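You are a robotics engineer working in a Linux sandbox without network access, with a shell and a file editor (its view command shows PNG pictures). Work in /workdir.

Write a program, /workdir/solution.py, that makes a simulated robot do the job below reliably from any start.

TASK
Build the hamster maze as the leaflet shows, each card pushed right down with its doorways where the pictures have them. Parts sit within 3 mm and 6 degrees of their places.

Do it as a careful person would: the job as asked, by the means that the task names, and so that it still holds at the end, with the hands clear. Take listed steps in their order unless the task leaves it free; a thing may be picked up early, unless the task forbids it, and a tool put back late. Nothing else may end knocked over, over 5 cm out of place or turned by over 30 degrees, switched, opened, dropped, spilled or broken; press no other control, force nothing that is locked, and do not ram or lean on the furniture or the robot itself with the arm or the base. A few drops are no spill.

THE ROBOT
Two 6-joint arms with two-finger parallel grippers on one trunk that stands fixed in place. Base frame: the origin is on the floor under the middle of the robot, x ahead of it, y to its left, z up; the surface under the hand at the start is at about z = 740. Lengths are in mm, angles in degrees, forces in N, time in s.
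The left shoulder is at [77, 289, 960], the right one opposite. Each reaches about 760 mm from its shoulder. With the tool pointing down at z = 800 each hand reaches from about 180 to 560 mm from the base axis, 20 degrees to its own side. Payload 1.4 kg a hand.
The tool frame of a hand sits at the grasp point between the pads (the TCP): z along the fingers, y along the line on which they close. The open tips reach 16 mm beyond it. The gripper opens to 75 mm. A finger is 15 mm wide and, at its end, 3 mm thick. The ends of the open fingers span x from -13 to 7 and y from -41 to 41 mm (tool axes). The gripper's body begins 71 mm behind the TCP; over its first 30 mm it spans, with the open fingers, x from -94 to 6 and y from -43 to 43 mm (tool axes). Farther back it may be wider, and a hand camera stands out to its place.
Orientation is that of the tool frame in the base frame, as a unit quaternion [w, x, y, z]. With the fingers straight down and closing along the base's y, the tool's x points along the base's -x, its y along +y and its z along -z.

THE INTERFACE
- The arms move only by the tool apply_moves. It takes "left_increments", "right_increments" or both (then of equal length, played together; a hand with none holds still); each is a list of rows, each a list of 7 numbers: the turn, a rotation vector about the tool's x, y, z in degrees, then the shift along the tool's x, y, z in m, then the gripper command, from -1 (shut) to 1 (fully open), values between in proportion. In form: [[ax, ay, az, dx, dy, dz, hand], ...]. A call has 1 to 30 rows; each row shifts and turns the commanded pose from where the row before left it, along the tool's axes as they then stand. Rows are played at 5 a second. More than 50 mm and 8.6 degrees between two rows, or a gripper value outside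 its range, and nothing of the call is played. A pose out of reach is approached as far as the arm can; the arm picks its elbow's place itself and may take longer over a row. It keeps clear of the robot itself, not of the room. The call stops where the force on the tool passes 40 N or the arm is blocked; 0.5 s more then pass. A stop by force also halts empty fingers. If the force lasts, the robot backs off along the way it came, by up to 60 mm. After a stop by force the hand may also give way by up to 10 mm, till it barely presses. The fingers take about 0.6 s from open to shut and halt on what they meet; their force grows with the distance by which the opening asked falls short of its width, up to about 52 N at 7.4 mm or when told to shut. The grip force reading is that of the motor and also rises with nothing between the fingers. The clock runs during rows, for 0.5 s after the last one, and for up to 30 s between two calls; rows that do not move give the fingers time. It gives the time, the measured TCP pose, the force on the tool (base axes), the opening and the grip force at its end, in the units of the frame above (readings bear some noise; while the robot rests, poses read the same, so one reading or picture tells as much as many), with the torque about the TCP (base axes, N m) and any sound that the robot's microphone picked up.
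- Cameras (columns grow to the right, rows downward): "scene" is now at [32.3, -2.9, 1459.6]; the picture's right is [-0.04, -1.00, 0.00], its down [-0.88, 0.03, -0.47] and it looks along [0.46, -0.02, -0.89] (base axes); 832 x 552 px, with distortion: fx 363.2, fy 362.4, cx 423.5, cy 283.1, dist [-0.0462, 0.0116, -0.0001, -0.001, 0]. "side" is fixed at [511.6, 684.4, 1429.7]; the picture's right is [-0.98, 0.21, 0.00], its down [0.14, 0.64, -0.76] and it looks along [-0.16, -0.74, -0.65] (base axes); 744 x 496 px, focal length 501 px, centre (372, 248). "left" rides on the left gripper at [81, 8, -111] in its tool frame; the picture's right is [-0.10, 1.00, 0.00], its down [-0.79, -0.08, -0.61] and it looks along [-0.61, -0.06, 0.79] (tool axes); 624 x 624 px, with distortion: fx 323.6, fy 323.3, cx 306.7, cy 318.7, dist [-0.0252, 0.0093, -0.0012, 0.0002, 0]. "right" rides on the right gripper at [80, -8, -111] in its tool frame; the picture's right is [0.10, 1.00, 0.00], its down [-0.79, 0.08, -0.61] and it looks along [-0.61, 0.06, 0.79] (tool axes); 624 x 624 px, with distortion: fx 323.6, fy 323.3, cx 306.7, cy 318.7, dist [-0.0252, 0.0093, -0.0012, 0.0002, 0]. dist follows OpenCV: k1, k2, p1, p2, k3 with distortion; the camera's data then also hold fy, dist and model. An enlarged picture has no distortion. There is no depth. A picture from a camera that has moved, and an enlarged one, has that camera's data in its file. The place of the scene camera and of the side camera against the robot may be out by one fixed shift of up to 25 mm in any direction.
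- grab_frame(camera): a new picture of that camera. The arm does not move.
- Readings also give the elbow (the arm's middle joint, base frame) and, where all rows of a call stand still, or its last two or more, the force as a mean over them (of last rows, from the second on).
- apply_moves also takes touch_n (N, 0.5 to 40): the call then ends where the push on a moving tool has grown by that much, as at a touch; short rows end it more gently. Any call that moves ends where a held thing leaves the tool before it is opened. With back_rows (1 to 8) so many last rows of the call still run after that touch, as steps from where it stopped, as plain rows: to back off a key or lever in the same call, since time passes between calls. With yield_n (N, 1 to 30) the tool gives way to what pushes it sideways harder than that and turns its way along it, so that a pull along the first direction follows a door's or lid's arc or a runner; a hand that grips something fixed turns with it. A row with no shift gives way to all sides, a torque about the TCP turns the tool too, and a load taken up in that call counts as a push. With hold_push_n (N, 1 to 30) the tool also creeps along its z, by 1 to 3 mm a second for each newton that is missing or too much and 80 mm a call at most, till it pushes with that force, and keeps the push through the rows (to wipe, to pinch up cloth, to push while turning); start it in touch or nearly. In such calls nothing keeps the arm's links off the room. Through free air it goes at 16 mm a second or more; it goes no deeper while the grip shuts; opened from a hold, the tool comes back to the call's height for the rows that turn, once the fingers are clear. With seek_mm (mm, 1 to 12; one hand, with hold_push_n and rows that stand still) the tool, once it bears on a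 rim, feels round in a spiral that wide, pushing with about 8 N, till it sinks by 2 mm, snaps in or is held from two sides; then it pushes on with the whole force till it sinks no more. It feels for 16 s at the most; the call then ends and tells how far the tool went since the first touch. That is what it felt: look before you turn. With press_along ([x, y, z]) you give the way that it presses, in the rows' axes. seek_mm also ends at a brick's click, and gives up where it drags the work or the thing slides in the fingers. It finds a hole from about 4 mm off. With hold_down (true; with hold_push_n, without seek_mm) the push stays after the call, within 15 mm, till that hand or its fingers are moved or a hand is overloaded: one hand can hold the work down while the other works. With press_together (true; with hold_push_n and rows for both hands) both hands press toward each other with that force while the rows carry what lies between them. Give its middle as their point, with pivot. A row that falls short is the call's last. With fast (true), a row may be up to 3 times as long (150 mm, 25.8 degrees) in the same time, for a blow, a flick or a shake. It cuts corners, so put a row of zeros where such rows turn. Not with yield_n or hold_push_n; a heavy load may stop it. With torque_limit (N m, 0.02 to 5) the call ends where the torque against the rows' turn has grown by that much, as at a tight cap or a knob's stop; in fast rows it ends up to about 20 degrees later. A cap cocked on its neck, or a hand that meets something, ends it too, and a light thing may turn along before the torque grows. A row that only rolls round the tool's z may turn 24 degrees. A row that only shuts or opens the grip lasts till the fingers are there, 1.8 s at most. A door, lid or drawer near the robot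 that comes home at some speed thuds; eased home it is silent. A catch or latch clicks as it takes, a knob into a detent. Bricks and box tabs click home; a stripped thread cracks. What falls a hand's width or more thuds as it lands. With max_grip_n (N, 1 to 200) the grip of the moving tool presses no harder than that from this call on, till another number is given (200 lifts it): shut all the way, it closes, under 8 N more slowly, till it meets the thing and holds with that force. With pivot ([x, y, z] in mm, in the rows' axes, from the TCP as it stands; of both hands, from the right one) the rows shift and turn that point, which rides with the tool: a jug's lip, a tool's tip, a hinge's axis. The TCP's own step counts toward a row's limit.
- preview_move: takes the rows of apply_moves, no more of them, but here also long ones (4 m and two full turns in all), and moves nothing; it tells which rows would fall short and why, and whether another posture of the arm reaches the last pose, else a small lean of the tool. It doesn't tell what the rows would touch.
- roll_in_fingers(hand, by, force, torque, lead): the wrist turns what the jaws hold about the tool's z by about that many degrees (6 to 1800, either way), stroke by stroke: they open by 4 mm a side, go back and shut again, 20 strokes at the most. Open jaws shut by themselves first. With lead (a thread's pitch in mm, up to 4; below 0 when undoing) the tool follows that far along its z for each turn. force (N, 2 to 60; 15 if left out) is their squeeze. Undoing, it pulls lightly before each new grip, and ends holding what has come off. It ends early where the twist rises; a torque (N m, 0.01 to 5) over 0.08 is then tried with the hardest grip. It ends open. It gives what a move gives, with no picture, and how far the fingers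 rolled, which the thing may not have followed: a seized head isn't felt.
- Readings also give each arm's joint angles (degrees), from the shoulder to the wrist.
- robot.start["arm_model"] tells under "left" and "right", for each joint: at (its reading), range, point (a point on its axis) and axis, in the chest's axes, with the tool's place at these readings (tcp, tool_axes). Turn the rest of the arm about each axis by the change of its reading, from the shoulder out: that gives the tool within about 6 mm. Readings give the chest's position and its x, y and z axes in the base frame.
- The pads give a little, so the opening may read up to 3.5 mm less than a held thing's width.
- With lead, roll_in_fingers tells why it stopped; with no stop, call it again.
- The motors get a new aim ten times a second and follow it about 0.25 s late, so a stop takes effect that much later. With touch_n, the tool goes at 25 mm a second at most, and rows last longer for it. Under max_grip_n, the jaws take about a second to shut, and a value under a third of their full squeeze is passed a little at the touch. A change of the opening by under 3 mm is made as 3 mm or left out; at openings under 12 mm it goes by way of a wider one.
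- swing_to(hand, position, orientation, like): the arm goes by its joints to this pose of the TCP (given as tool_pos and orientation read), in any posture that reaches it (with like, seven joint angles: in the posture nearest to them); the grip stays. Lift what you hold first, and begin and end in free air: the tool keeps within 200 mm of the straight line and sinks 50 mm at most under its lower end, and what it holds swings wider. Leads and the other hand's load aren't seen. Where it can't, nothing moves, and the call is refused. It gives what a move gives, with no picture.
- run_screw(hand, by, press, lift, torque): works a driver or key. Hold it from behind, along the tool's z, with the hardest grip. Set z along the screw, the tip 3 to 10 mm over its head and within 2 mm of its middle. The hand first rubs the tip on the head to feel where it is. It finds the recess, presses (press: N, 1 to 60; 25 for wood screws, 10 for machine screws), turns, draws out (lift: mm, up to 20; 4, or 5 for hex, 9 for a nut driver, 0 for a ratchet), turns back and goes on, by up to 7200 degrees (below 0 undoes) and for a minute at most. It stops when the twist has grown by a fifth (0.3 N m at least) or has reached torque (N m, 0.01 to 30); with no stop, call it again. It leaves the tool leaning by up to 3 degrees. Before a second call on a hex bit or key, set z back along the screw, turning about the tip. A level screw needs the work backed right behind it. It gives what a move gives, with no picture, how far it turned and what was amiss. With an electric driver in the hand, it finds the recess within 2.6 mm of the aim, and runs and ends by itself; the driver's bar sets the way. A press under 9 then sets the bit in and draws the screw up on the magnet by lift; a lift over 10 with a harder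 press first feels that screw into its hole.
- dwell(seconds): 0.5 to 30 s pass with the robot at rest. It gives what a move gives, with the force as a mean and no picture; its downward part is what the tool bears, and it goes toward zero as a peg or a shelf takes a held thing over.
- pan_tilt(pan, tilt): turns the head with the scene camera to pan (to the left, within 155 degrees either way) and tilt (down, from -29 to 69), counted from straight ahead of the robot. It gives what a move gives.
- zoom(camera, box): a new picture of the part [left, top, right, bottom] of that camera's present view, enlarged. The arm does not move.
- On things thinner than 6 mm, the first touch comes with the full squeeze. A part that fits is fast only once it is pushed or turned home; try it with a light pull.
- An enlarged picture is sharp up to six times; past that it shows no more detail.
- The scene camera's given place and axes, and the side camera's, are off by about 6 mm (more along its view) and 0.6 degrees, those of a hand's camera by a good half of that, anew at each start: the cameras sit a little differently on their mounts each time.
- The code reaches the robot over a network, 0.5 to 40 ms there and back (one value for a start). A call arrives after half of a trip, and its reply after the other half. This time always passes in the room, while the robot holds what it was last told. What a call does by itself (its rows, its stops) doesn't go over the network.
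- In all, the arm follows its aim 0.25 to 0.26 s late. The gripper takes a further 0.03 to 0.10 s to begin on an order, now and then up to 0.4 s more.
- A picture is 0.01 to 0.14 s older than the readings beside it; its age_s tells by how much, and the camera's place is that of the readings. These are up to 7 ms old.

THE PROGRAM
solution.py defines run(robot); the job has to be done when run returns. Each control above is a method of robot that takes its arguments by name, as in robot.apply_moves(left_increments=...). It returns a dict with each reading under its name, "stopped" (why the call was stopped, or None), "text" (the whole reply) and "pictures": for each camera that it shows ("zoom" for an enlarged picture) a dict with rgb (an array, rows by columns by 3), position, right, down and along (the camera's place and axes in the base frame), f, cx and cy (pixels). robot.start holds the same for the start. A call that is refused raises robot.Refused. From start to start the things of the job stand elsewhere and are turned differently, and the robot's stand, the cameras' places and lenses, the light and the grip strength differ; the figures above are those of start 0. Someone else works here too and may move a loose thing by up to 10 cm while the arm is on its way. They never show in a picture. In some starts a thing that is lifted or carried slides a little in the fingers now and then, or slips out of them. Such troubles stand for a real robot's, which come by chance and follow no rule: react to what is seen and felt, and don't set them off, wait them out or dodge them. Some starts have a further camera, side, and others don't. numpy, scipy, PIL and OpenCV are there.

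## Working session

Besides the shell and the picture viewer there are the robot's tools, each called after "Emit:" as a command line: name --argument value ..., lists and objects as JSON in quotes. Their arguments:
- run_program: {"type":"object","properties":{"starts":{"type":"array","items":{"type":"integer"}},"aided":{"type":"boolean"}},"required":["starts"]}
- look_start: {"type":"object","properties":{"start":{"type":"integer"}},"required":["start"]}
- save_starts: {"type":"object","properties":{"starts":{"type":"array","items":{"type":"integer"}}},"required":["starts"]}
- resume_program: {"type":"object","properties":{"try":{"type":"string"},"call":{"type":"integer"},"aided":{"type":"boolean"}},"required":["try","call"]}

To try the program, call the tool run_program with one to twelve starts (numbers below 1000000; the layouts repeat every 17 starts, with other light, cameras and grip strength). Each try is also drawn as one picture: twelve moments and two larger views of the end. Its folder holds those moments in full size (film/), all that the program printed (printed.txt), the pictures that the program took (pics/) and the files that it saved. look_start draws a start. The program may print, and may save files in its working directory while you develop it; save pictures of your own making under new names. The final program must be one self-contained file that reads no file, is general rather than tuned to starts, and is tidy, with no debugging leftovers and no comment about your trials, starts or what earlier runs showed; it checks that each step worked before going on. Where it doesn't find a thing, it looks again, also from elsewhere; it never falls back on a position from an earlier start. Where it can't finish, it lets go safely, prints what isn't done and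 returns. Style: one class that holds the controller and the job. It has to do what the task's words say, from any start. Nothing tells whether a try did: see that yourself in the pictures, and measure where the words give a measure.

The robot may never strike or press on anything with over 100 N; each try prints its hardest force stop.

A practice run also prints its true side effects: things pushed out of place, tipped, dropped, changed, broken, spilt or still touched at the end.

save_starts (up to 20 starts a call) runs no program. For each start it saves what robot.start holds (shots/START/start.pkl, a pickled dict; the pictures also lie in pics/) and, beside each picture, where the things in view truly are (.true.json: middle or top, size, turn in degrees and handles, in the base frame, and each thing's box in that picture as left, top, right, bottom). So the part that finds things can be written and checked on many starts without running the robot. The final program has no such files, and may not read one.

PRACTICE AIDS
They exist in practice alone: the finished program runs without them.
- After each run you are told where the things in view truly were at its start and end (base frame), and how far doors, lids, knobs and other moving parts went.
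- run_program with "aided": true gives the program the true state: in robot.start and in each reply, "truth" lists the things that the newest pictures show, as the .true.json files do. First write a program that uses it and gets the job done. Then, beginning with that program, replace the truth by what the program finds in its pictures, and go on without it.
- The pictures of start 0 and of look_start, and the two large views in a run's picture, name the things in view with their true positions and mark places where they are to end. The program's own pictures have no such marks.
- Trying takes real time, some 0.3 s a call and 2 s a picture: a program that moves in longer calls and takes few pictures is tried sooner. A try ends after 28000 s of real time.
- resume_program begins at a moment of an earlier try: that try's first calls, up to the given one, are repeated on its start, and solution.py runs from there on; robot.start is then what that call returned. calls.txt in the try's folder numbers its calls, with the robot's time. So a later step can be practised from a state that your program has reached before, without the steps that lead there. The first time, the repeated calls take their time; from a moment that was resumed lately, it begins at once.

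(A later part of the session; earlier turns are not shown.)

```bash
cd /workdir; cat src/h_job.py src/y_run.py
```

```text
    # ------------------------------------------------------------ handling

    def giving_way(self, part):
        """The scenery as the fingers meet it at a part: the cards beside a loose one tilt a little in their racks."""
        bodies = [self.maze, self.board, self.room]
        for other in self.parts:
            if other is not part and other.pose is not None:
                gives = part.loose and not other.done and other.feet.max() > 30
                side = np.sign(apply(inv(other.pose), part.pose[:3, 3])[1])
                bodies.append(moved(other.pose @ shift(y=-2.5 * side * gives), other.shape))
        return joined(bodies)

    def pick(self, part):
        """Take a part up; gives the arm that holds it."""
        if not part.known:
            self.find(part)
        move = best_pick(self.arms, part, relief_of(self.giving_way(part)))
        if move.cost >= BARRED:
            raise self.Setback("no hand can bring the " + part.name + " to its place")
        arm, grasp, width = move.arm, move.tool, move.grasp.width
        part.pose = part.pose @ move.twin
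        gape = widest_gape(relief_of(self.scenery(part)), part.pose @ grasp, move.span, 5)
        self.log("PICK", part.name, arm.hand, round(move.cost, 1), "width", width, "span", move.span, "gape", gape, getattr(move, "skew", ""), (part.pose @ grasp)[:3, 2], (part.pose @ grasp)[:3, 3])  #D
        self.set_grip(arm, move.span + gape)
        self.approach(arm, part.pose @ grasp, 45)
        self.follow(arm, part)
        self.descend(arm, shift(z=24) @ part.pose @ grasp, ROUGHLY)
        self.follow(arm, part)
        self.descend(arm, part.pose @ grasp, np.array([2, 0.4 + gape / 20, 4, 1.5, 2, 1.5]), 4)
        self.follow(arm, part)
        self.settle(arm, part.pose @ grasp, pose(FINGERTIP), np.array([1.2, 1.5 if part.loose else 0.7, 1, 1.2, 2, 1]))
        self.log("at grasp", gap(part.pose @ grasp @ pose(FINGERTIP), tool_at(arm) @ pose(FINGERTIP)))  #D
        self.set_grip(arm, 0, max_grip_n=part.squeeze if part.loose or width < 10 else GENTLE)
        self.log("width", arm.width)  #D
        if not max(1.5, width - 4.5) < arm.width < move.span + gape - 1.5:
            part.known = not part.loose
            self.set_grip(arm, move.span + gape)
            raise self.Setback("the fingers have missed the " + part.name)
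        self.take_hold(arm, part, move.grasp.tool)
        return arm

    def rise(self, arm, height):
        self.stroke(arm, shift(z=height) @ tool_at(arm), free=False)

    def release(self, arm, rest):
        """Let go of the part in a hand, which then has the given pose, and draw the hand up."""
        part, arm.held = arm.held, None
        self.play(arm, [arm.joints], free=False)
        gape = widest_gape(relief_of(self.scenery(part)), tool_at(arm), arm.width, max(5, 12.5 - arm.width))
        self.set_grip(arm, arm.width + gape)
        part.pose = rest
        self.rise(arm, 45)

    def set_down(self, arm, place):
        """Put a loose part down on its way."""
        part = arm.held
        self.approach(arm, place.pose @ inv(arm.hold), 45)
        self.watch(arm)
        self.descend(arm, shift(z=12) @ place.pose @ inv(arm.hold), ROUGHLY)
        self.watch(arm)
        for depth in (2, 5, 8):
            self.stroke(arm, shift(z=-depth) @ place.pose @ inv(arm.hold), 3, free=False)
            self.log("set down", gap(place.pose, tool_at(arm) @ arm.hold), (tool_at(arm) @ arm.hold)[2, 3] - place.pose[2, 3])  #D
            if (tool_at(arm) @ arm.hold)[2, 3] < place.pose[2, 3] + 1:
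                break
        self.release(arm, place.rest)
        part.known = False

    def line_up(self, arm, goal, rim, slack, feet):
        """Bring what a hand holds over a goal's rim, onto the arc on which the shoulder alone lets it in.

        The other joints then stay as they are, and add no scatter.
        """
        def hover():
            room = headroom(relief_of(self.scenery()), apply(goal @ inv(arm.hold), hand_points(arm.width)), 0).min()
            if arm.held and arm.held.loose and room < -1:
                raise self.Setback("the " + arm.held.name + " has turned too far in the fingers")
            entering = joints_for(arm, shift(z=rim - 1) @ goal @ inv(arm.hold))[0]
            return tool_at(arm, dipped(arm, entering, arm.hold, goal[2, 3] + rim + HOVER))

        allowed = np.array([*slack * 0.45, 3.5, 1, 0.7, np.degrees(0.45 * slack[1] / max(20, feet[:, 0].max()))])
        self.descend(arm, shift(z=2) @ hover(), ROUGHLY, 3)
        for _ in range(3):
            if arm.held:
                self.watch(arm)
            else:
                self.look(arm)
            miss = misses(feet, tool_at(arm, dipped(arm, arm.joints, arm.hold, goal[2, 3] + rim - 1)) @ arm.hold, goal)
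            self.log("hover", miss[[0, 3]].ravel(), (tool_at(arm) @ arm.hold)[2, 3] - goal[2, 3] - rim)  #D
            if (np.abs(miss[:, :2]) < 0.65 * slack).all():
                break
            self.settle(arm, hover(), arm.hold, allowed, dip=True)

    def sink(self, arm, goal, rim, entry=np.zeros(3), insist=0.6):
        """Bring what a hand holds down to a goal, in short steps; gives the height at which it stops."""
        hold = arm.hold

        def way(z):
            return pose(entry * np.interp(z - rim, [-25, -8, -3], [0, -1.2, 1])) @ shift(z=z) @ goal @ inv(hold)

        height, stalls = (tool_at(arm) @ hold)[2, 3] - goal[2, 3], 0
        while stalls < 2 and height > 0.5:
            if height > rim - 1.5:
                low = min(height - 3, max(height - 8, rim - 3.5))
                path = list(np.linspace(arm.joints, dipped(arm, arm.joints, hold, goal[2, 3] + low), 3)[1:])
            else:
                path = joints_for(arm, np.array([way(z) for z in np.linspace(height, max(height - 6.5, -4), 5)[1:]]))[0]
            self.play(arm, path, free=False, insist=insist)
            before, height = height, (tool_at(arm) @ hold)[2, 3] - goal[2, 3]
            stalls = stalls + (0.7 if height > rim + 1.5 else 1) if before - height < 1.5 else 0
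            self.log("down", gap(goal, tool_at(arm) @ hold))  #D
        return height

    def insert(self, arm, goal, rim):
        """Put the part in a hand into a seat and let go of it; tells whether it went in."""
        part = arm.held
        self.approach(arm, goal @ inv(arm.hold), max(45, rim + 20))
        self.watch(arm, closely=True)
        for aside in ((0, 0), (0, 0), (0, 0), (1, 0), (-1, 0), (0, 0.5), (0, -0.5)):
            aim = goal @ shift(*part.slack * aside)
            self.line_up(arm, pose(part.entry) @ aim, rim, part.slack, part.feet)
            down = self.sink(arm, aim, rim, part.entry) < 1
            if down or misses(part.feet, self.watch(arm, closely=True), goal)[:, 2].max() < part.footing * rim - 1:
                self.log("IN", part.name, down)  #D
                self.release(arm, goal)
                return True
            self.log("CAUGHT", misses(part.feet, tool_at(arm) @ arm.hold, goal)[[0, 3]].ravel())  #D
            self.stroke(arm, shift(z=rim + 12) @ goal @ inv(arm.hold), 4, free=False)
        return False

    def put_back(self, arm):
        """Free a hand of a part that will not go in, to take it anew."""
        part = arm.held
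        if part.loose:
            self.set_down(arm, best_place(self.arms, arm, relief_of(self.scenery(part)), False))
        elif not self.insert(arm, part.home, part.home_rim):
            raise self.Setback("the " + part.name + " will not go back into its rack")

    def press(self, part):
        """Push a card down in its seat with shut fingers, where it stands highest; gives how high it then feels."""
        relief, half = relief_of(self.scenery(part)), part.feet.max()
        spot = np.clip(30 * part.pose[2, 0], -0.6, 0.6) * half
        places = spot + np.linspace(-0.3, 0.3, 7) * half
        pushes = [push for yaw in (0, 90) for push in top_grasps(part.top + 3, places, (0,), yaw, 4, yaw / 10)]
        costs = np.array([grasp_costs(arm, relief, part.pose, pushes, -3, 15) for arm in self.arms])
        a, k = least(costs + [push.cost + 4 * size(push.tool[:2, 2]) + abs(apply(push.tool, FINGERTIP)[0] - spot) / 15
                              for push in pushes])
        if costs[a, k] >= BARRED:
            raise self.Setback("no hand can push the " + part.name + " down")
        arm, tool = self.arms[a], part.pose @ pushes[k].tool
        arm.hold = pose(min(TIP_CORNERS, key=lambda corner: apply(tool, corner)[2]), tool[:3, :3].T @ part.goal[:3, :3])
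        along = apply(inv(part.goal) @ tool, arm.hold[:3, 3])[0]
        below = part.goal @ shift(along, 0, part.top - 4)
        rim = max(4, apply(inv(below) @ part.pose, (along, 0, part.top))[2])
        self.set_grip(arm, 0, max_grip_n=15)
        self.approach(arm, tool, 25)
        self.look(arm)
        self.line_up(arm, below, rim + 1, np.array([6, 1.4]), np.zeros((4, 3)))
        high = self.sink(arm, below, rim - 1) - 4
        self.log("pressed", high)  #D
        for aside in (3, -3, 0):
            if high > 1.5:
                high = self.sink(arm, below @ shift(aside), np.inf, insist=2) - 4
                self.log("pressed", high)  #D
        self.rise(arm, 40)
        return high

    def inspect(self, part):
        """Look across a card or the flag in its seat, and correct its pose; gives the doubt about its height.

        The flag's turn is left to the head's camera, which tells it better.
        """
        views = []
        if part.feet.max() < 30:
            for arm in self.arms:
                self.park(arm)
            views.append(self.side_view(part, part.goal))
        arm, tool = self.viewpoint(part, [part.goal, part.goal @ spin(2, 180)])
        if arm:
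            self.approach(arm, tool, 0)
            views.append(self.look_at(arm, part))
        starts = [shift(z=z) @ part.goal for z in (0, 5, 10, 16, 22, 28, 35, 42)]
        if part.swivel > 1:
            starts += [part.goal @ spin(2, angle) for angle in (-45, -30, -15, 15, 30, 45)]
            starts += [part.goal @ spin(0, roll) @ spin(1, pitch) for roll in (-1.5, 0, 1.5) for pitch in (-1.5, 0, 1.5)]
        fit = max((fit_edges(views, part.shape, start, part.seating, (8, 6, 4, 3, 2, 2)) for start in starts),
                  key=lambda fit: fit.share - fit.pose[2, 3] / 200)
        self.log("inspect", arm.hand, round(fit.share, 2), int(fit.count), gap(part.goal, fit.pose), fit.doubt)  #D
        part.pose = fit.pose
        if part.swivel > 1:
            from_head = fit_edges(views[:1], part.shape, fit.pose, part.seating, (6, 4, 3, 2, 2)).pose
            part.pose = fit.pose @ spin(2, heading(inv(fit.pose) @ from_head))
            self.log("swivel", gap(part.goal, part.pose))  #D
        if fit.share < 0.5:
            part.known = False
            raise self.Setback("the " + part.name + " is not in its seat")
        return fit.doubt[2]

    def check(self, part):
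        """Look at a part that has been let go in its seat, and push a card down that stands high."""
        def height():
            return misses(part.feet, part.pose, part.goal)[:, 2].max()

        if part.loose:
            part.known = False
            self.find(part)
            allowed = [*np.minimum(part.slack + 0.6, 2.5), 2]
            miss = min(np.abs(misses(part.feet, part.pose @ twin, part.goal) / allowed).max() for twin in part.twins)
            part.done = miss < 1 and part.pose[2, 2] > 0.995
            self.log("placed", part.done, miss, part.pose[:3, 3] - part.goal[:3, 3])  #D
            return
        doubt = self.inspect(part)
        if part.swivel > 1:
            part.done = height() < 2.5 and size(gap(part.goal, part.pose)[3:]) < 5.5
        else:
            part.done = height() + doubt < 2
            for _ in range(3):
                if not part.done:
                    felt = self.press(part)
                    doubt = self.inspect(part)
                    part.done = felt < 2 and height() < 1.5 + 2 * doubt or height() + doubt < 2
        self.log("placed", part.done)  #D
        part.pose = part.goal if part.done else part.pose

    def advance(self, part):
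        """Bring a part to its goal, or a move nearer to it."""
        arm = next((arm for arm in self.arms if arm.held is part), None) or self.pick(part)
        place = best_place(self.arms, arm, relief_of(self.scenery(part)), True)
        self.log("PLACE", round(place.cost, 1), place.pose[:3, 3], place.pose[:3, 2], place.rest is None)  #D
        if place.rest is not None:
            self.set_down(arm, place)
        elif self.insert(arm, place.pose, part.rim):
            self.check(part)
        else:
            self.put_back(arm)
            raise self.Setback("the " + part.name + " has not gone into its seat")

    def recover(self):
        """Draw the hands up after a setback, and mark the posture that led to it."""
        if self.latest:
            self.latest[0].shunned.append(self.latest[1])
        for arm in self.arms:
            if arm.held and arm.width < arm.held_width - 2:
                part, frame, arm.held = arm.held, tool_at(arm) @ arm.hold, None
                part.pose, part.known = shift(z=-frame[2, 3]) @ frame, False
            if tool_at(arm)[2, 3] < 100:
                self.rise(arm, 45)

    def do_step(self, parts):
        """Work on the parts of one of the leaflet's steps, each in turn, until all are in place."""
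        while not all(part.done for part in parts):
            waiting = [arm.held for arm in self.arms if arm.held] or [part for part in parts if not part.done]
            part = max(waiting, key=lambda part: min(part.patience, PATIENCE - 5))
            if part.patience <= 0:
                raise self.Setback("the " + part.name + " will not go to its place")
            part.patience -= 1
            try:
                self.advance(part)
            except self.troubles as setback:
                print("Trying anew, as", setback)
                self.log("SETBACK", setback)  #D
                self.setback()  #D
                part.patience -= 1
                self.recover()
        for arm in self.arms:
            arm.shunned = []

    def prepare(self):
        """Find the cameras' places on the hands, the kit and the loose parts."""
        for arm in self.arms:
            self.find_mount(arm)
        self.find_kit()
        for arm in self.arms:
            self.look(arm)
        self.survey()

    def let_go(self, arm):
        """Free a hand when the job is given up: the part goes back, or else down on what is under it."""
        try:
            self.put_back(arm)
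        except self.troubles:
            if arm.held:
                room = headroom(relief_of(self.scenery()), apply(tool_at(arm), self.hand_skin(arm)), 0).min()
                self.stroke(arm, shift(z=-max(0, room)) @ tool_at(arm), free=False)
                self.release(arm, tool_at(arm) @ arm.hold)

    def build(self):
        try:
            self.prepare()
            steps = [self.parts[:3]] + [[part] for part in self.parts[3:]]
            steps = [steps[k] for k in self.STEPS]  #D
            for parts in steps:
                self.do_step(parts)
        except self.troubles as trouble:
            print("Stopped, as", trouble)
        for arm in sorted(self.arms, key=lambda arm: not arm.held):
            try:
                if arm.held:
                    self.let_go(arm)
                self.park(arm)
            except self.troubles as trouble:
                print("The", arm.hand, "hand is not clear, as", trouble)
        undone = [part.name for part in self.parts if not part.done]
        print("Not in place: " + ", ".join(undone) if undone else "The maze is built.")


def run(robot):
    MazeBuilder(robot).build()
```

```bash
cd /workdir; cat src/d_arm.py; cat src/b_model.py | sed -n 1,140p
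```

```text
# ---------------------------------------------------------------- what the readings miss
# An arm's errors: its mount (6), joint offsets (6), sag (6), play (6) and a local rest at the tool (6).

FRICTION = np.array([0.45, 1.35, 1.0, 1.3, 1.25, 0.85])
SCATTER = np.array([0.05, 0.3, 0.22, 0.15, 0.15, 0.12])
PLAY = np.array([0.2, 0.05, 0.02, 0.08, 0.17, 0.07])
SAG = np.array([0, 0.05, 0.02, 0.5, 0.3, 0])
BLOCKED = 9.0
ROUGHLY = np.array([2.5, 2, 5, 2, 2, 2])
POISED, PARKED = np.array([-8.0, -12, 112, 68, 90, -8]), np.array([0.0, -10, 80, 45, 90, 0])
LOCAL_DOUBT = np.array([0.6, 0.6, 0.6, 0.17, 0.17, 0.17])
ERROR_DOUBT = np.r_[[9] * 3, [1.2] * 3, [2.5] * 6, SAG * 0.6, PLAY * 0.5, LOCAL_DOUBT]


def new_arm(hand):
    return Bag(hand=hand, base=np.eye(4), errors=np.r_[np.zeros(12), SAG, np.zeros(12)],
               covariance=np.diag(ERROR_DOUBT**2), friction=np.array([-FRICTION, FRICTION]), slack=np.zeros(6),
               joints=None, aim=None, width=75.0, grip=1.0, mount=None, seen_at=np.zeros(6), held=None, hold=None,
               shunned=[])


def weight_torques(joints):
    """Torque of the arm's own weight on each joint, in N m."""
    angles = np.radians(np.moveaxis(joints, -1, 0))
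    fore, pitch = angles[1] + angles[2], angles[1] + angles[2] + angles[3]
    wrist = (1.05 + 0.52 * np.sin(angles[4])) * np.sin(pitch)
    elbow = 4.95 * np.sin(fore) - 1.44 * np.cos(fore) + wrist
    sway = -0.52 * np.cos(angles[4]) * np.cos(pitch)
    return np.stack([0 * fore, 8.5 * np.sin(angles[1]) + elbow, elbow, wrist, sway, 0 * fore], -1)


def joint_errors(arm, joints, errors):
    return errors[6:12] + errors[12:18] * weight_torques(joints) + errors[18:24] * arm.slack


def arm_mount(arm, errors):
    shoulder = shift(60, 300 * SIDES[arm.hand], 960)
    return arm.base @ shoulder @ nudge(errors[:6]) @ inv(shoulder)


def tool_at(arm, joints=None, errors=None):
    """True pose of the tool in the kit's frame, by default as the arm stands."""
    joints, errors = arm.joints if joints is None else joints, arm.errors if errors is None else errors
    return arm_mount(arm, errors) @ forward(arm.hand, joints + joint_errors(arm, joints, errors)) @ nudge(errors[24:])


def joints_for(arm, tools):
    """Joint readings that bring the tool to true poses, and the leeway there (mm; a degree counts as 2)."""
    true, reach = inverse(arm.hand, inv(arm_mount(arm, arm.errors)) @ tools @ inv(nudge(arm.errors[24:])))
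    joints = true - joint_errors(arm, true - joint_errors(arm, true, arm.errors), arm.errors)
    limits = np.minimum(np.minimum(joints, true) - JOINT_LOW, JOINT_HIGH - np.maximum(joints, true)).min(-1)
    return joints, np.min([reach, spare_reach(joints[..., 2]), 2 * limits], 0)


def body_room(arm, joints, width):
    """How far a hand keeps from the robot's platform and from its own shoulder, both as read and in truth."""
    both = np.array([joints, joints + joint_errors(arm, joints, arm.errors)])
    points = carried(forward(arm.hand, both), hand_corners(width))
    column = [(60, 300 * SIDES[arm.hand], z) for z in (872, 1000)]
    platform, shoulder = (np.linalg.norm(points - points.clip(*box), axis=-1) for box in (PLATFORM, column))
    return np.minimum(platform, shoulder - 68).min((0, -1))


def shunning(arm, joints):
    """What it costs to go again to about a posture that has led to a setback."""
    return sum(8 * np.exp(-np.square(joints - other).sum(-1) / 20**2) for other in arm.shunned)


def dipped(arm, joints, point, z):
    """Joint angles with the shoulder alone turned so that a point of the tool comes to a height."""
    for _ in range(2):
        here, there = ((tool_at(arm, joints + [0, k, 0, 0, 0, 0]) @ point)[2, 3] for k in (0, 1))
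        joints = joints + [0, (z - here) / (there - here), 0, 0, 0, 0]
    return joints


def foresee(arm):
    """Let the local rest fade with the way gone since the last look; gives slopes and doubt of the tool's pose."""
    kept = 0.9 * np.exp(-size(arm.joints - arm.seen_at) / 15)
    fade = np.r_[np.ones(24), [kept] * 6]
    arm.errors, arm.seen_at = arm.errors * fade, arm.joints
    arm.covariance = arm.covariance * np.outer(fade, fade) + np.diag((1 - fade**2) * ERROR_DOUBT**2)
    slopes = slopes_of(lambda errors: tool_at(arm, errors=errors), arm.errors)
    return slopes @ arm.covariance @ slopes.T


def learn(arm, tool, doubt):
    """Kalman step of an arm's errors toward a tool pose that a picture has shown."""
    errors = arm.errors
    for _ in range(2):
        slopes = slopes_of(lambda values: tool_at(arm, errors=values), errors)
        miss = gap(tool_at(arm, errors=errors), tool) + slopes @ (errors - arm.errors)
        gain = arm.covariance @ slopes.T @ np.linalg.inv(slopes @ arm.covariance @ slopes.T + np.diag(doubt**2))
        errors = arm.errors + gain @ miss
    arm.errors, arm.covariance = errors, arm.covariance - gain @ slopes @ arm.covariance

# ---------------------------------------------------------------- shapes
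# A shape has boxes (middles, axes, halves), which hide and block, and edge samples (points, runs,
# radii), which are looked for in pictures. A sample with a radius lies on a cylinder's outline.


def shape(boxes=(), lines=(), spacing=4.0):
    """boxes: (corner, opposite corner[, pose]); lines: (start, end[, radius])."""
    middles, axes, halves, points, runs, radii = [], [], [], [], [], []
    for low, high, *frame in boxes:
        frame = frame[0] if frame else np.eye(4)
        middles.append(apply(frame, np.add(low, high) / 2))
        axes.append(frame[:3, :3])
        halves.append(np.abs(np.subtract(high, low)) / 2)
    for start, end, *radius in lines:
        run = np.subtract(end, start)
        count = max(1, round(size(run) / spacing))
        points.extend(start + np.outer((np.arange(count) + 0.5) / count, run))
        runs.extend([unit(run)] * count)
        radii.extend((radius or [0]) * count)
    return Bag(middles=np.reshape(middles, (-1, 3)), axes=np.reshape(axes, (-1, 3, 3)),
               halves=np.reshape(halves, (-1, 3)), points=np.reshape(points, (-1, 3)),
               runs=np.reshape(runs, (-1, 3)), radii=np.array(radii, float))


def moved(frame, body):
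    return Bag(middles=apply(frame, body.middles), axes=frame[:3, :3] @ body.axes, halves=body.halves,
               points=apply(frame, body.points), runs=body.runs @ frame[:3, :3].T, radii=body.radii)


def joined(bodies):
    bodies = [shape(), *bodies]
    return Bag(**{key: np.concatenate([vars(body)[key] for body in bodies]) for key in vars(bodies[0])})


def solid(body):
    """A shape without its edges."""
    return Bag(**{**vars(shape()), "middles": body.middles, "axes": body.axes, "halves": body.halves})


def chain(corners):
    return list(zip(corners, corners[1:]))


def rectangle(x0, x1, y0, y1, z):
    return chain([(x0, y0, z), (x1, y0, z), (x1, y1, z), (x0, y1, z), (x0, y0, z)])


def circle(x, y, radius, z, count=24):
    angles = np.linspace(0, 2 * np.pi, count + 1)
    return chain([(x + radius * np.cos(a), y + radius * np.sin(a), z) for a in angles])


def block_lines(low, high):
    (x0, y0, z0), (x1, y1, z1) = low, high
    uprights = [((x, y, z0), (x, y, z1)) for x in (x0, x1) for y in (y0, y1)]
    return rectangle(x0, x1, y0, y1, z0) + rectangle(x0, x1, y0, y1, z1) + uprights


def blocks(boxes):
    return shape(boxes, [line for box in boxes for line in block_lines(*box)])


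def post(x, y, radius, z0, z1):
    """An upright cylinder: boxes within it, and its outline."""
    a, b = radius * np.cos(np.radians(15)), radius * np.sin(np.radians(15))
    boxes = [((-a, -b, z0), (a, b, z1), shift(x, y) @ spin(2, angle)) for angle in range(0, 180, 30)]
    return shape(boxes, [((x, y, z0), (x, y, z1), side * radius) for side in (1, -1)], 3)


FLOOR, WALL_TOP, RACK_TOP, HOLDER_TOP, TABLE = 6.0, 62.0, 10.5, 20.2, -17.0
RACK_TILTS = (0, -4.5, 4.5)
SOCKET = (104.5, -31.0)
RING = (62.0, -93.0)


def maze_shape():
    boxes = [((-114, -127, 0), (114, 127, FLOOR))]
    boxes += [((16.7, -4.8, FLOOR), (18.5, 4.8, 9.55), shift(*RING) @ spin(2, angle)) for angle in range(0, 360, 30)]
    lines = rectangle(-95.6, 95.6, -126.6, 126.6, WALL_TOP) + rectangle(-91.5, 91.5, -122.4, 122.4, WALL_TOP)
    lines += rectangle(-91, 91, -122, 122, FLOOR) + block_lines(*boxes[0])
    lines += circle(*RING, 19.15, 9.55) + circle(*RING, 16.65, 9.55)
    lines += circle(*SOCKET, 8.2, 33.5, 12) + circle(*SOCKET, 5.6, 33.5, 12)
    rails = []
    for s in (1, -1):
        boxes += [((s * 91, -127, FLOOR), (s * 96, 127, WALL_TOP)), ((-96, s * 122, FLOOR), (96, s * 127, WALL_TOP))]
        lines += rectangle(-10, 10, s * 67, s * 119, 9.55) + rectangle(-6.7, 6.7, s * 70.3, s * 115.7, 9.55)
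        for t in (1, -1):
            ribs = [((s * 91, y + t * 2.35, FLOOR), (s * 85, y + t * 6.45, 55)) for y in (-62, 0, 62)]
            ribs += [((x + t * 2.35, s * 122, FLOOR), (x + t * 6.45, s * 116, 55)) for x in (-31, 31)]
            lines += [line for rib in ribs for line in block_lines(*rib)[8:]]
            for y in (-62, 0, 62):
                lines += rectangle(s * 91, s * 85, y + t * 4.1, y + t * 6.45, 60)
            for x in (-31, 31):
                lines += rectangle(x + t * 4.1, x + t * 6.45, s * 122, s * 116, 60)
            boxes += [(low, (*high[:2], 60)) for low, high in ribs]
            boxes += [((t * 6.7, s * 67, FLOOR), (t * 10, s * 119, 9.55)),
                      ((-10, s * 93 + t * 22.7, FLOOR), (10, s * 93 + t * 26, 9.55)),
                      ((s * 96, t * 25 - s * 93, FLOOR), (s * 101, t * 30 - s * 93, 54))]
            rails.append(((s * 101, t * 19.5 - s * 93, FLOOR), (s * 105, t * 30 - s * 93, 54)))
    return joined([shape(boxes, lines), blocks(rails), post(*SOCKET, 8.2, FLOOR, 33.5)])


def board_shape():
    boxes = []
    for s in (1, -1):
        boxes += [((s * 114.7, -24, 0), (s * 126.5, 24, 9.6)), ((-24, s * 127.7, 0), (24, s * 139.4, 9.6))]
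        boxes += [((-100, y + s * 2.4, 0), (130, y + s * 7.4, 10.5)) for y in (190, 252)]
        boxes += [((-50, y + s * 2.4, 0), (120, y + s * 7.4, 10.5)) for y in (-180, -232, -284)]
        boxes += [((x + s * 2.4, -365, 0), (x + s * 7.4, -325, 10.5)) for x in (0, 75)]
    lines = rectangle(-150, 150, -390, 390, 0) + rectangle(-150, 150, -390, 390, TABLE)
    lines += rectangle(-145, -127, 250, 370, 0) + circle(100, 345, 10.4, HOLDER_TOP, 12)
    return joined([shape([((-150, -390, TABLE), (150, 390, 0))], lines), blocks(boxes), post(100, 345, 10.4, 0, HOLDER_TOP)])


def card_shape(half, height, doors=(), top_slits=(), low_slits=()):
    """A card with its origin in the middle of its lower edge, x along it and z up."""
    lower = [[(x - 18, 0)] + [(x - 18 * np.cos(a), 18 + 18 * np.sin(a)) for a in np.linspace(0, np.pi, 13)]
             + [(x + 18, 0)] for x in doors]
    lower += [[(x - 2.5, 0), (x - 2.5, 28.3), (x + 2.5, 28.3), (x + 2.5, 0)] for x in low_slits]
    upper = [[(x + 4, height), (x + 2.5, height - 4), (x + 2.5, 27.5), (x - 2.5, 27.5), (x - 2.5, height - 4),
              (x - 4, height)] for x in sorted(top_slits, reverse=True)]
    corners = [(-half, 0), *sum(sorted(lower), []), (half, 0), (half, height), *sum(upper, []),
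               (-half, height), (-half, 0)]
    lines = [line for y in (-2, 2) for line in chain([(x, y, z) for x, z in corners])]
    lines += [((x, -2, z), (x, 2, z)) for x in (-half, half) for z in (0, height)]
    return shape([((-half, -2, 0), (half, 2, height))], lines)


def hurdle_shape():
    half = [(5, 0), (6, 1.45), (6, 15.5), (4.1, 18)]
    profile = half + [(-y, z) for y, z in half[::-1]] + half[:1]
    lines = [line for x in (-22, 22) for line in chain([(x, y, z) for y, z in profile])]
    lines += [((-22, y, z), (22, y, z)) for y, z in profile[1:]]
    lines += [((x, y, 1.5), (x, y, 15.5)) for y in (-6.05, 6.05) for x in np.arange(-17.5, 18, 7)]
    boxes = [((-22, -y, low), (22, y, high)) for y, low, high in ((6, 1.45, 15.5), (5, 0, 16.8), (4.1, 0, 18))]
    return shape(boxes, lines, 2.5)


def cup_shape():
```

```bash
cd /workdir; cat src/g_see.py
```

```text
    # ------------------------------------------------------------ seeing

    def picture(self, camera, box=None):
        if box is None:
            return make_view(self.robot.grab_frame(camera=camera)["pictures"][camera])
        return make_view(self.robot.zoom(camera=camera, box=[int(edge) for edge in box])["pictures"]["zoom"])

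    def enlarged(self, camera, view, point, span):
        """An enlarged picture of so many mm of a view round a point."""
        whole = np.array(view.rgb.shape[1::-1])
        half = whole / 2 * np.clip(span * scale_at(view, point) / whole[1], 1 / 6, 1)
        centre = np.clip(project(view, point), half, whole - half)
        closer = self.picture(camera, np.round([*centre - half, *centre + half]))
        closer.camera, closer.screen = view.camera @ inv(view.given) @ closer.camera, view.screen
        return closer

    def robot_shape(self, without=None):
        """The arms, hands and platform in the kit's frame."""
        bodies = [moved(self.arms[0].base, shape([PLATFORM]))]
        for arm in self.arms:
            if arm is not without:
                true = arm.joints + joint_errors(arm, arm.joints, arm.errors)
                bodies.append(moved(arm_mount(arm, arm.errors), arm_shape(arm.hand, true)))
                bodies.append(moved(tool_at(arm), hand_shape(arm.width)))
        return joined(bodies)

    def loads(self):
        return joined([moved(tool_at(arm) @ arm.hold, arm.held.shape) for arm in self.arms if arm.held])

    def find_mount(self, arm):
        """Where the hand's camera sits, from the outline of the open fingers against different backgrounds."""
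        self.set_grip(arm, 75)
        views = [make_view(self.robot.start["pictures"][arm.hand])]
        given = inv(reading_pose(self.robot.start, arm.hand)) @ views[0].camera
        outline, spread = moved(inv(given), finger_outline(arm.width)), np.array([2, 2, 5, 0.3, 0.3, 0.3])
        trials = [shift(*offset) for offset in itertools.product(range(-9, 10), range(-9, 10), range(-20, 21, 2))]
        for posture in (POISED, PARKED, POISED + [25, 0, 0, 0, 0, 0]):
            self.play(arm, list(np.linspace(arm.joints, posture, 14)[1:]))
            views = [self.picture(arm.hand), views[0]]
            for view in views:
                view.camera = np.eye(4)
            starts = [search(view, outline, np.eye(4), trials, spread, 3, enough=0.93, count=12).pose for view in views]
            fit = max((fit_edges(views, outline, start, spread, [4, 3, 2, 2]) for start in starts), key=lambda fit: fit.share)
            self.log("mount", arm.hand, fit.share, gap(np.eye(4), fit.pose))  #D
            if fit.share > 0.82:
                arm.mount = given @ inv(fit.pose)
                return
        raise self.Setback("the " + arm.hand + " camera does not show the fingers")

    def find_kit(self):
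        """Find the board and the leaflet with the head's camera."""
        for arm in self.arms:
            arm.base = np.eye(4)
        kit = joined([self.maze, self.board] + [moved(part.pose, part.shape) for part in self.parts if not part.loose])
        for pan, tilt in ((3, 58), (20, 52), (-15, 52), (3, 68), (45, 50), (-45, 50)):
            self.robot.pan_tilt(pan=pan, tilt=tilt)
            self.robot.dwell(seconds=0.5)
            view = self.picture("scene")
            view.screen = self.robot_shape()
            fit = max((fit_edges([view], kit, shift(z=z) @ start, [20, 20, 15, 1, 1, 2], [12, 8, 6, 4, 3, 2, 2])
                       for z in (0, 15) for start in board_poses(view, 757)), key=lambda fit: fit.share)
            self.log("kit", fit.share, fit.pose[:3, 3], turn_vector(fit.pose))  #D
            if fit.share > 0.6 and fit.count > 300:
                break
        else:
            raise self.Setback("the kit is not to be seen")
        level = pose(fit.pose[:3, 3]) @ spin(2, heading(fit.pose))
        for arm in self.arms:
            arm.base = inv(level)
        self.head_error = level @ inv(fit.pose)
        view.camera, view.screen = inv(fit.pose) @ view.camera, joined([self.robot_shape(), kit])
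        trials = [shift(x, y, TABLE) @ spin(2, angle)
                  for x in range(150, 300, 8) for y in range(-200, 201, 8) for angle in range(-18, 19, 3)]
        leaflet = search(view, leaflet_shape(), shift(200, 0, TABLE), trials, np.array([8, 8, 0.3, 0.1, 0.1, 2]), 4, enough=0.85)
        self.log("leaflet", leaflet.share, leaflet.pose[:3, 3], heading(leaflet.pose))  #D
        stands = [leaflet.pose] if leaflet.share > 0.55 else [shift(165, y, TABLE) for y in (-200, 200)]
        self.room = solid(joined([moved(frame, leaflet_shape()) for frame in stands]))

    def overview(self, pan, tilt):
        """A picture from the head, with the camera's place corrected by the kit's edges."""
        self.robot.pan_tilt(pan=pan, tilt=tilt)
        self.robot.dwell(seconds=0.5)
        view = self.picture("scene")
        view.camera, view.screen = self.arms[0].base @ self.head_error @ view.given, joined([self.robot_shape(), self.loads()])
        fit = fit_edges([view], self.landmarks(), np.eye(4), [6, 6, 6, 0.7, 0.7, 0.7], [6, 4, 3, 2, 2])
        self.log("overview", fit.share, fit.step)  #D
        if fit.share > 0.6:
            view.camera = inv(fit.pose) @ view.camera
        return view

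    def look(self, arm):
        """A picture from a hand, with the camera's place corrected by the kit's edges; the arm's model learns from it."""
        covariance = foresee(arm)
        tool, view = tool_at(arm), self.picture(arm.hand)
        view.camera = tool @ arm.mount
        view.screen = joined([moved(tool, hand_shape(arm.width)), self.robot_shape(arm), self.loads()])
        fit = fit_kit(view, self.landmarks(), tool, covariance)
        found = inv(fit.pose) @ tool
        self.log("look", arm.hand, round(fit.share, 2), int(fit.count), gap(tool, found), fit.doubt[[0, 1, 2, 5]])  #D
        if fit.share > 0.58 and fit.count > 80 or fit.share > 0.72 and fit.count > 45:
            learn(arm, found, np.repeat([0.1 + 2 * fit.doubt[:3].max(), 0.03 + 2 * fit.doubt[3:].max()], 3))
            view.camera = found @ arm.mount
        view.tool = view.camera @ inv(arm.mount)
        self.keep(arm, view)  #D
        return view

    def look_at(self, arm, part):
        """A hand's picture of a part, with all else as its screen."""
        view = self.look(arm)
        view.screen = joined([moved(view.tool, hand_shape(arm.width)), self.scenery(part)])
        return view

    def landmarks(self):
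        """What a camera steers by: all that stands still, with the edges of what stands exactly."""
        return joined([self.maze, self.board, self.room] + [
            moved(part.pose, solid(part.shape) if part.loose or part.done else part.shape)
            for part in self.parts if part.pose is not None])

    def survey(self):
        """Give a first pose to the loose parts that have none, from enlarged pictures of the head."""
        missing = [part for part in self.parts if part.loose and part.pose is None]
        scores = {part.name: 0.5 for part in missing}
        for arm in self.arms:
            self.park(arm)
        for pan, tilt in ((3, 58), (35, 55), (-30, 55)):
            view = self.overview(pan, tilt)
            for y, x in itertools.product((260, -260), (-110, 130)):
                if min(scores.values()) > 0.8:
                    return
                tile = self.enlarged("scene", view, (x, y, 0), 370)
                for part in missing:
                    scenery = self.scenery(part)
                    tile.screen = joined([self.robot_shape(), scenery])
                    for point in sightings(tile, part, self.things(part), (-260, -520), (270, 520), 5):
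                        if scores[part.name] < 0.8 and all(size((point - other)[:2]) > 20 for other in self.ruled_out):
                            for fit in locate(tile, part, point, relief_of(scenery))[:1]:
                                self.log("sighting", part.name, point, fit.score, apply(fit.pose, part.middle))  #D
                                if fit.score > scores[part.name]:
                                    part.pose, scores[part.name] = fit.pose, fit.score

    def viewpoint(self, part, avoid):
        """The arm and the tool pose that show a part best, from another side than the poses to avoid.

        A part in its seat is seen from low down, which tells its height.
        """
        point, scenery = apply(part.pose, part.middle if part.loose else (0, 0, part.top)), self.scenery(part)
        tools = np.array([pose(point) @ spin(2, yaw) @ spin(1, lean) @ DOWN @ shift(z=-far)
                          for yaw in range(0, 360, 20) for lean in (-45, -30, -15, 0, 15) for far in (80, 120)])
        tools = tools[headroom(relief_of(scenery), carried(tools, hand_points(75)), 15).min(1) > 15]
        options = [(np.inf, None, None)]
        for arm in self.arms:
            for tool, joints, leeway in zip(tools, *joints_for(arm, tools)):
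                if leeway > 10 and body_room(arm, joints, 75) > 20:
                    camera = tool @ arm.mount
                    eye = camera[:3, 3]
                    cost = 12 * hidden(eye, apply(part.pose, part.core), scenery).mean() + size(eye - point) / 40
                    cost += 4 * unit(eye) @ camera[:3, 2] + 40 / leeway + abs(joints[5]) / 60 + 3 * tool[2, 2]
                    cost += shunning(arm, joints) + (0 if part.loose else 8 * unit(eye - point)[2])
                    options.append((cost + sum(6 * max(0, tool[:3, 0] @ other[:3, 0]) for other in avoid), arm, tool))
        return min(options, key=lambda option: option[0])[1:]

    def examine(self, arm, part):
        """An enlarged picture of a loose part at or near its last place, and the poses that it may have there."""
        view, point = self.look_at(arm, part), apply(part.pose, part.middle)
        spots = sightings(view, part, self.things(part), np.round(point[:2] - 120), np.round(point[:2] + 120), 3)
        for spot in [point] + sorted((spot for spot in spots if size(spot - point) > 12), key=lambda spot: size(spot - point)):
            closer = self.enlarged(arm.hand, view, spot, part.span)
            fits = locate(closer, part, spot, relief_of(self.scenery(part)))
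            self.log("examine", part.name, spot, *[x for fit in fits[:1] for x in (fit.share, int(fit.count), fit.cover, apply(fit.pose, part.middle), fit.pose[:3, 2])], [(round(float(f.score), 2), round(float(np.degrees(np.arccos(f.pose[2, 2].clip(-1, 1)))))) for f in fits])  #D
            if fits and fits[0].score > 0.6 and fits[0].cover > 0.2:
                return closer, fits
        return view, []

    def study(self, part):
        """Look at a loose part from side after side, until one pose fits clearly best; tells whether it is there."""
        tried, views = [], []
        for attempt in range(3):
            arm, tool = self.viewpoint(part, tried)
            if not arm or attempt == 2 and not views:
                break
            tried.append(tool)
            self.approach(arm, tool, 0)
            self.set_grip(arm, 75)
            view, fits = self.examine(arm, part)
            if fits:
                scores = np.array([fit.score + sum(refine(other, part, fit.pose, 1.5).score for other in views) for fit in fits])
                views.append(view)
                part.pose = fits[scores.argmax()].pose
                self.log("study", scores)  #D
                if (scores > scores.max() - 0.12).sum() == 1:
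                    break
        return bool(views)

    def find_standing(self, part):
        """Look for a card or the flag in its rack and in its seat, from two sides; tells whether it is in either."""
        slides = [shift(x) for x in (range(-96, 97, 8) if part.feet.max() > 30 else (0,))]
        jams = [shift(z=z) @ spin(1, pitch) for z in range(0, 50, 6) for pitch in (0, -4.5, 4.5, -9, 9)]
        angles = range(-180, 180, 15) if part.swivel > 1 else (0,)
        turns = [spin(2, angle) @ spin(0, tilt) for angle in angles for tilt in RACK_TILTS]
        spread = np.array([4, 0.5, 3, 2, 1, 2 * part.swivel])
        for frame, moves in ((part.home, slides), (part.goal, jams)):
            part.pose, tried = frame, [frame, frame @ spin(2, 180)]
            for _ in range(2):
                arm, tool = self.viewpoint(part, tried)
                if arm:
                    tried.append(tool)
                    self.approach(arm, tool, 0)
                    trials = [frame @ move @ turned for move in moves for turned in turns]
                    fit = search(self.look_at(arm, part), part.shape, frame, trials, spread, 4)
                    self.log("standing?", fit.share, fit.count, gap(frame, fit.pose))  #D
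                    if fit.share > 0.65 and not fit.blind:
                        part.pose = fit.pose
                        return True
        part.pose = None
        return False

    def find(self, part):
        """Make sure of where a part is, and of how a loose one lies."""
        if not part.loose:
            part.known = self.find_standing(part)
            if part.known:
                return
        for _ in range(4 * part.loose):
            if part.pose is None:
                self.survey()
            if part.pose is None:
                break
            if self.study(part):
                part.known, self.ruled_out = True, []
                return
            self.ruled_out.append(apply(part.pose, part.middle))
            part.pose = None
        raise self.Setback("the " + part.name + " is not to be found")

    def follow(self, arm, part):
        """Look again at a part that is about to be taken, and correct the pose of a loose one."""
        view = self.look_at(arm, part)
        if part.loose:
            view = self.enlarged(arm.hand, view, apply(part.pose, part.middle), part.span)
            fit = polish(view, part, refine(view, part, part.pose, 2))
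            part.known = fit.blind or fit.share > 0.55 or fit.share > 0.35 and fit.cover > 0.3
            self.log("follow", round(fit.share, 2), int(fit.count), round(fit.cover, 2), gap(part.pose, fit.pose)[[0, 1, 5]])  #D
        else:
            fit = fit_racked(view, part)
            part.known = fit.blind or fit.share > 0.42
            self.log("standing", round(fit.share, 2), int(fit.count), fit.step, fit.doubt)  #D
        if not part.known:
            raise self.Setback("the " + part.name + " is not where it was")
        if part.loose and not fit.blind and (fit.share > 0.55 or unlike(part, fit.pose, part.pose) < 4):
            part.pose = wary(view, part.pose, fit.pose, part.middle)

    def fit_hold(self, arm, view, holds):
        """Fit the loose part in a hand, from some poses that it may have there; tells whether it was seen well."""
        part, fits = arm.held, []
        start = pose(apply(view.tool @ holds[0], part.middle))
        closer = self.enlarged(arm.hand, view, start[:3, 3], part.span * 0.9)
        for hold in holds:
            placed = inv(start) @ view.tool @ hold
            fit = fit_edges([closer], moved(placed, part.shape), start, [1.5, 1.5, 0.4, 3, 3, 4],
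                            reaches_at(scale_at(closer, start[:3, 3]), 2.5))
            fit.hold = inv(view.tool) @ wary(closer, start, fit.pose, np.zeros(3)) @ placed
            fits.append(fit)
            self.log("gripped", round(fit.share, 2), int(fit.count), fit.step, fit.doubt, gap(inv(holds[0]), inv(fit.hold)))  #D
        fit = max(fits, key=lambda fit: fit.share)
        arm.hold = fit.hold
        return not fit.blind and fit.share > 0.45

    def take_hold(self, arm, part, grasp):
        """Find how a part that has just been gripped sits in the fingers, and lift it.

        The fingers centre a part between them, and turn it square to their faces unless they have it by two corners;
        one that was gripped askew may still turn as it is lifted.
        """
        view = self.look_at(arm, part)
        if not part.loose:
            part.pose = fit_racked(view, part).pose
        before = inv(view.tool) @ part.pose
        squared = inv(grasp @ nudge(gap(grasp, inv(before)) * [1, 0, 1, 0, 1, 0]))
        centred = pose(apply(squared, part.middle) - apply(before, part.middle)) @ before
        holds = squared, blend(squared, centred, 0.5), centred
        arm.held, arm.held_width, arm.hold, part.pose = part, arm.width, squared, None
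        seen = not part.loose or self.fit_hold(arm, view, holds)
        sunk = -headroom(relief_of(self.scenery()), apply(view.tool @ arm.hold, part.skin), 1).min()
        self.rise(arm, max(35 if seen else 60, sunk + 15))
        if not seen or size(gap(squared, arm.hold)[3:]) > 4:
            self.fit_hold(arm, self.look_at(arm, part), (*holds, arm.hold))
        self.watch(arm)

    def lookout(self, arm, point):
        """Bring a free hand to where its camera sees a point from the hand's own side; tells whether it could."""
        side, relief, robot = SIDES[arm.hand], relief_of(self.scenery()), self.robot_shape(arm)
        y = side * max(side * apply(arm.base, (0, 300 * side, 0))[1], side * point[1] + 320)
        for back, z in itertools.product((60, 140, 220, 0), (280, 330)):
            eye = np.array([point[0] - back, y, z])
            sight = unit(point - eye)
            aimed = spin(2, np.degrees(np.arctan2(sight[1], sight[0]))) @ spin(1, np.degrees(np.arcsin(-sight[2])) - 40)
            tool = pose(eye) @ aimed @ DOWN @ pose(-arm.mount[:3, 3])
            joints, leeway = joints_for(arm, tool)
            skin = apply(tool, hand_points(arm.width))
            rooms = body_room(arm, joints, arm.width), headroom(relief, skin, 15).min(), distances(skin, robot).min()
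            if leeway > 10 and min(rooms) > 20:
                if size(joints - arm.joints) > 8:
                    self.travel(arm, joints)
                return True
        return False

    def side_view(self, part, frame, helper=None):
        """An enlarged picture of a part at a pose: from a free hand if the part faces that way, or else from the head."""
        point, span = apply(frame, part.middle), 90 + 2 * part.feet.max()
        if helper and (part.round or not part.loose and abs(frame[1, 1]) > 0.7) and self.lookout(helper, point):
            camera, view, robot = helper.hand, self.look(helper), self.robot_shape(helper)
            robot, span = joined([robot, moved(view.tool, hand_shape(helper.width))]), max(span, 250)
        else:
            camera, view, robot = "scene", self.overview(3, 58), self.robot_shape()
        closer = self.enlarged(camera, view, point, span)
        reaches = reaches_at(scale_at(closer, point), 3)
        fit = fit_edges([closer], self.landmarks(), np.eye(4), [1.5] * 3 + [0.2] * 3, reaches, point)
        self.log("side view", camera, round(fit.share, 2), int(fit.count), fit.step, fit.doubt[:3])  #D
        closer.camera, closer.screen = inv(fit.pose) @ closer.camera, joined([robot, self.scenery(part)])
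        self.keep_side(closer, part, frame)  #D
        return closer

    def watch(self, arm, closely=False):
        """Look at the kit and at the part in the hand, which may have slid down or turned; gives the part's pose.

        The hand's own camera sees a card end on, and so shows only a gross slide; closely adds a view from the side.
        The height of a loose part is left to the hand's camera, which tells it better.
        """
        part = arm.held
        view = self.look_at(arm, part)
        if closely:
            arm.hold = refit_hold([view, self.side_view(part, tool_at(arm) @ arm.hold, self.other(arm))], part, arm.hold)
        if part.loose or not closely:
            arm.hold = refit_hold([view], part, arm.hold)
        self.truth(arm, view.tool)  #D
        return view.tool @ arm.hold
```

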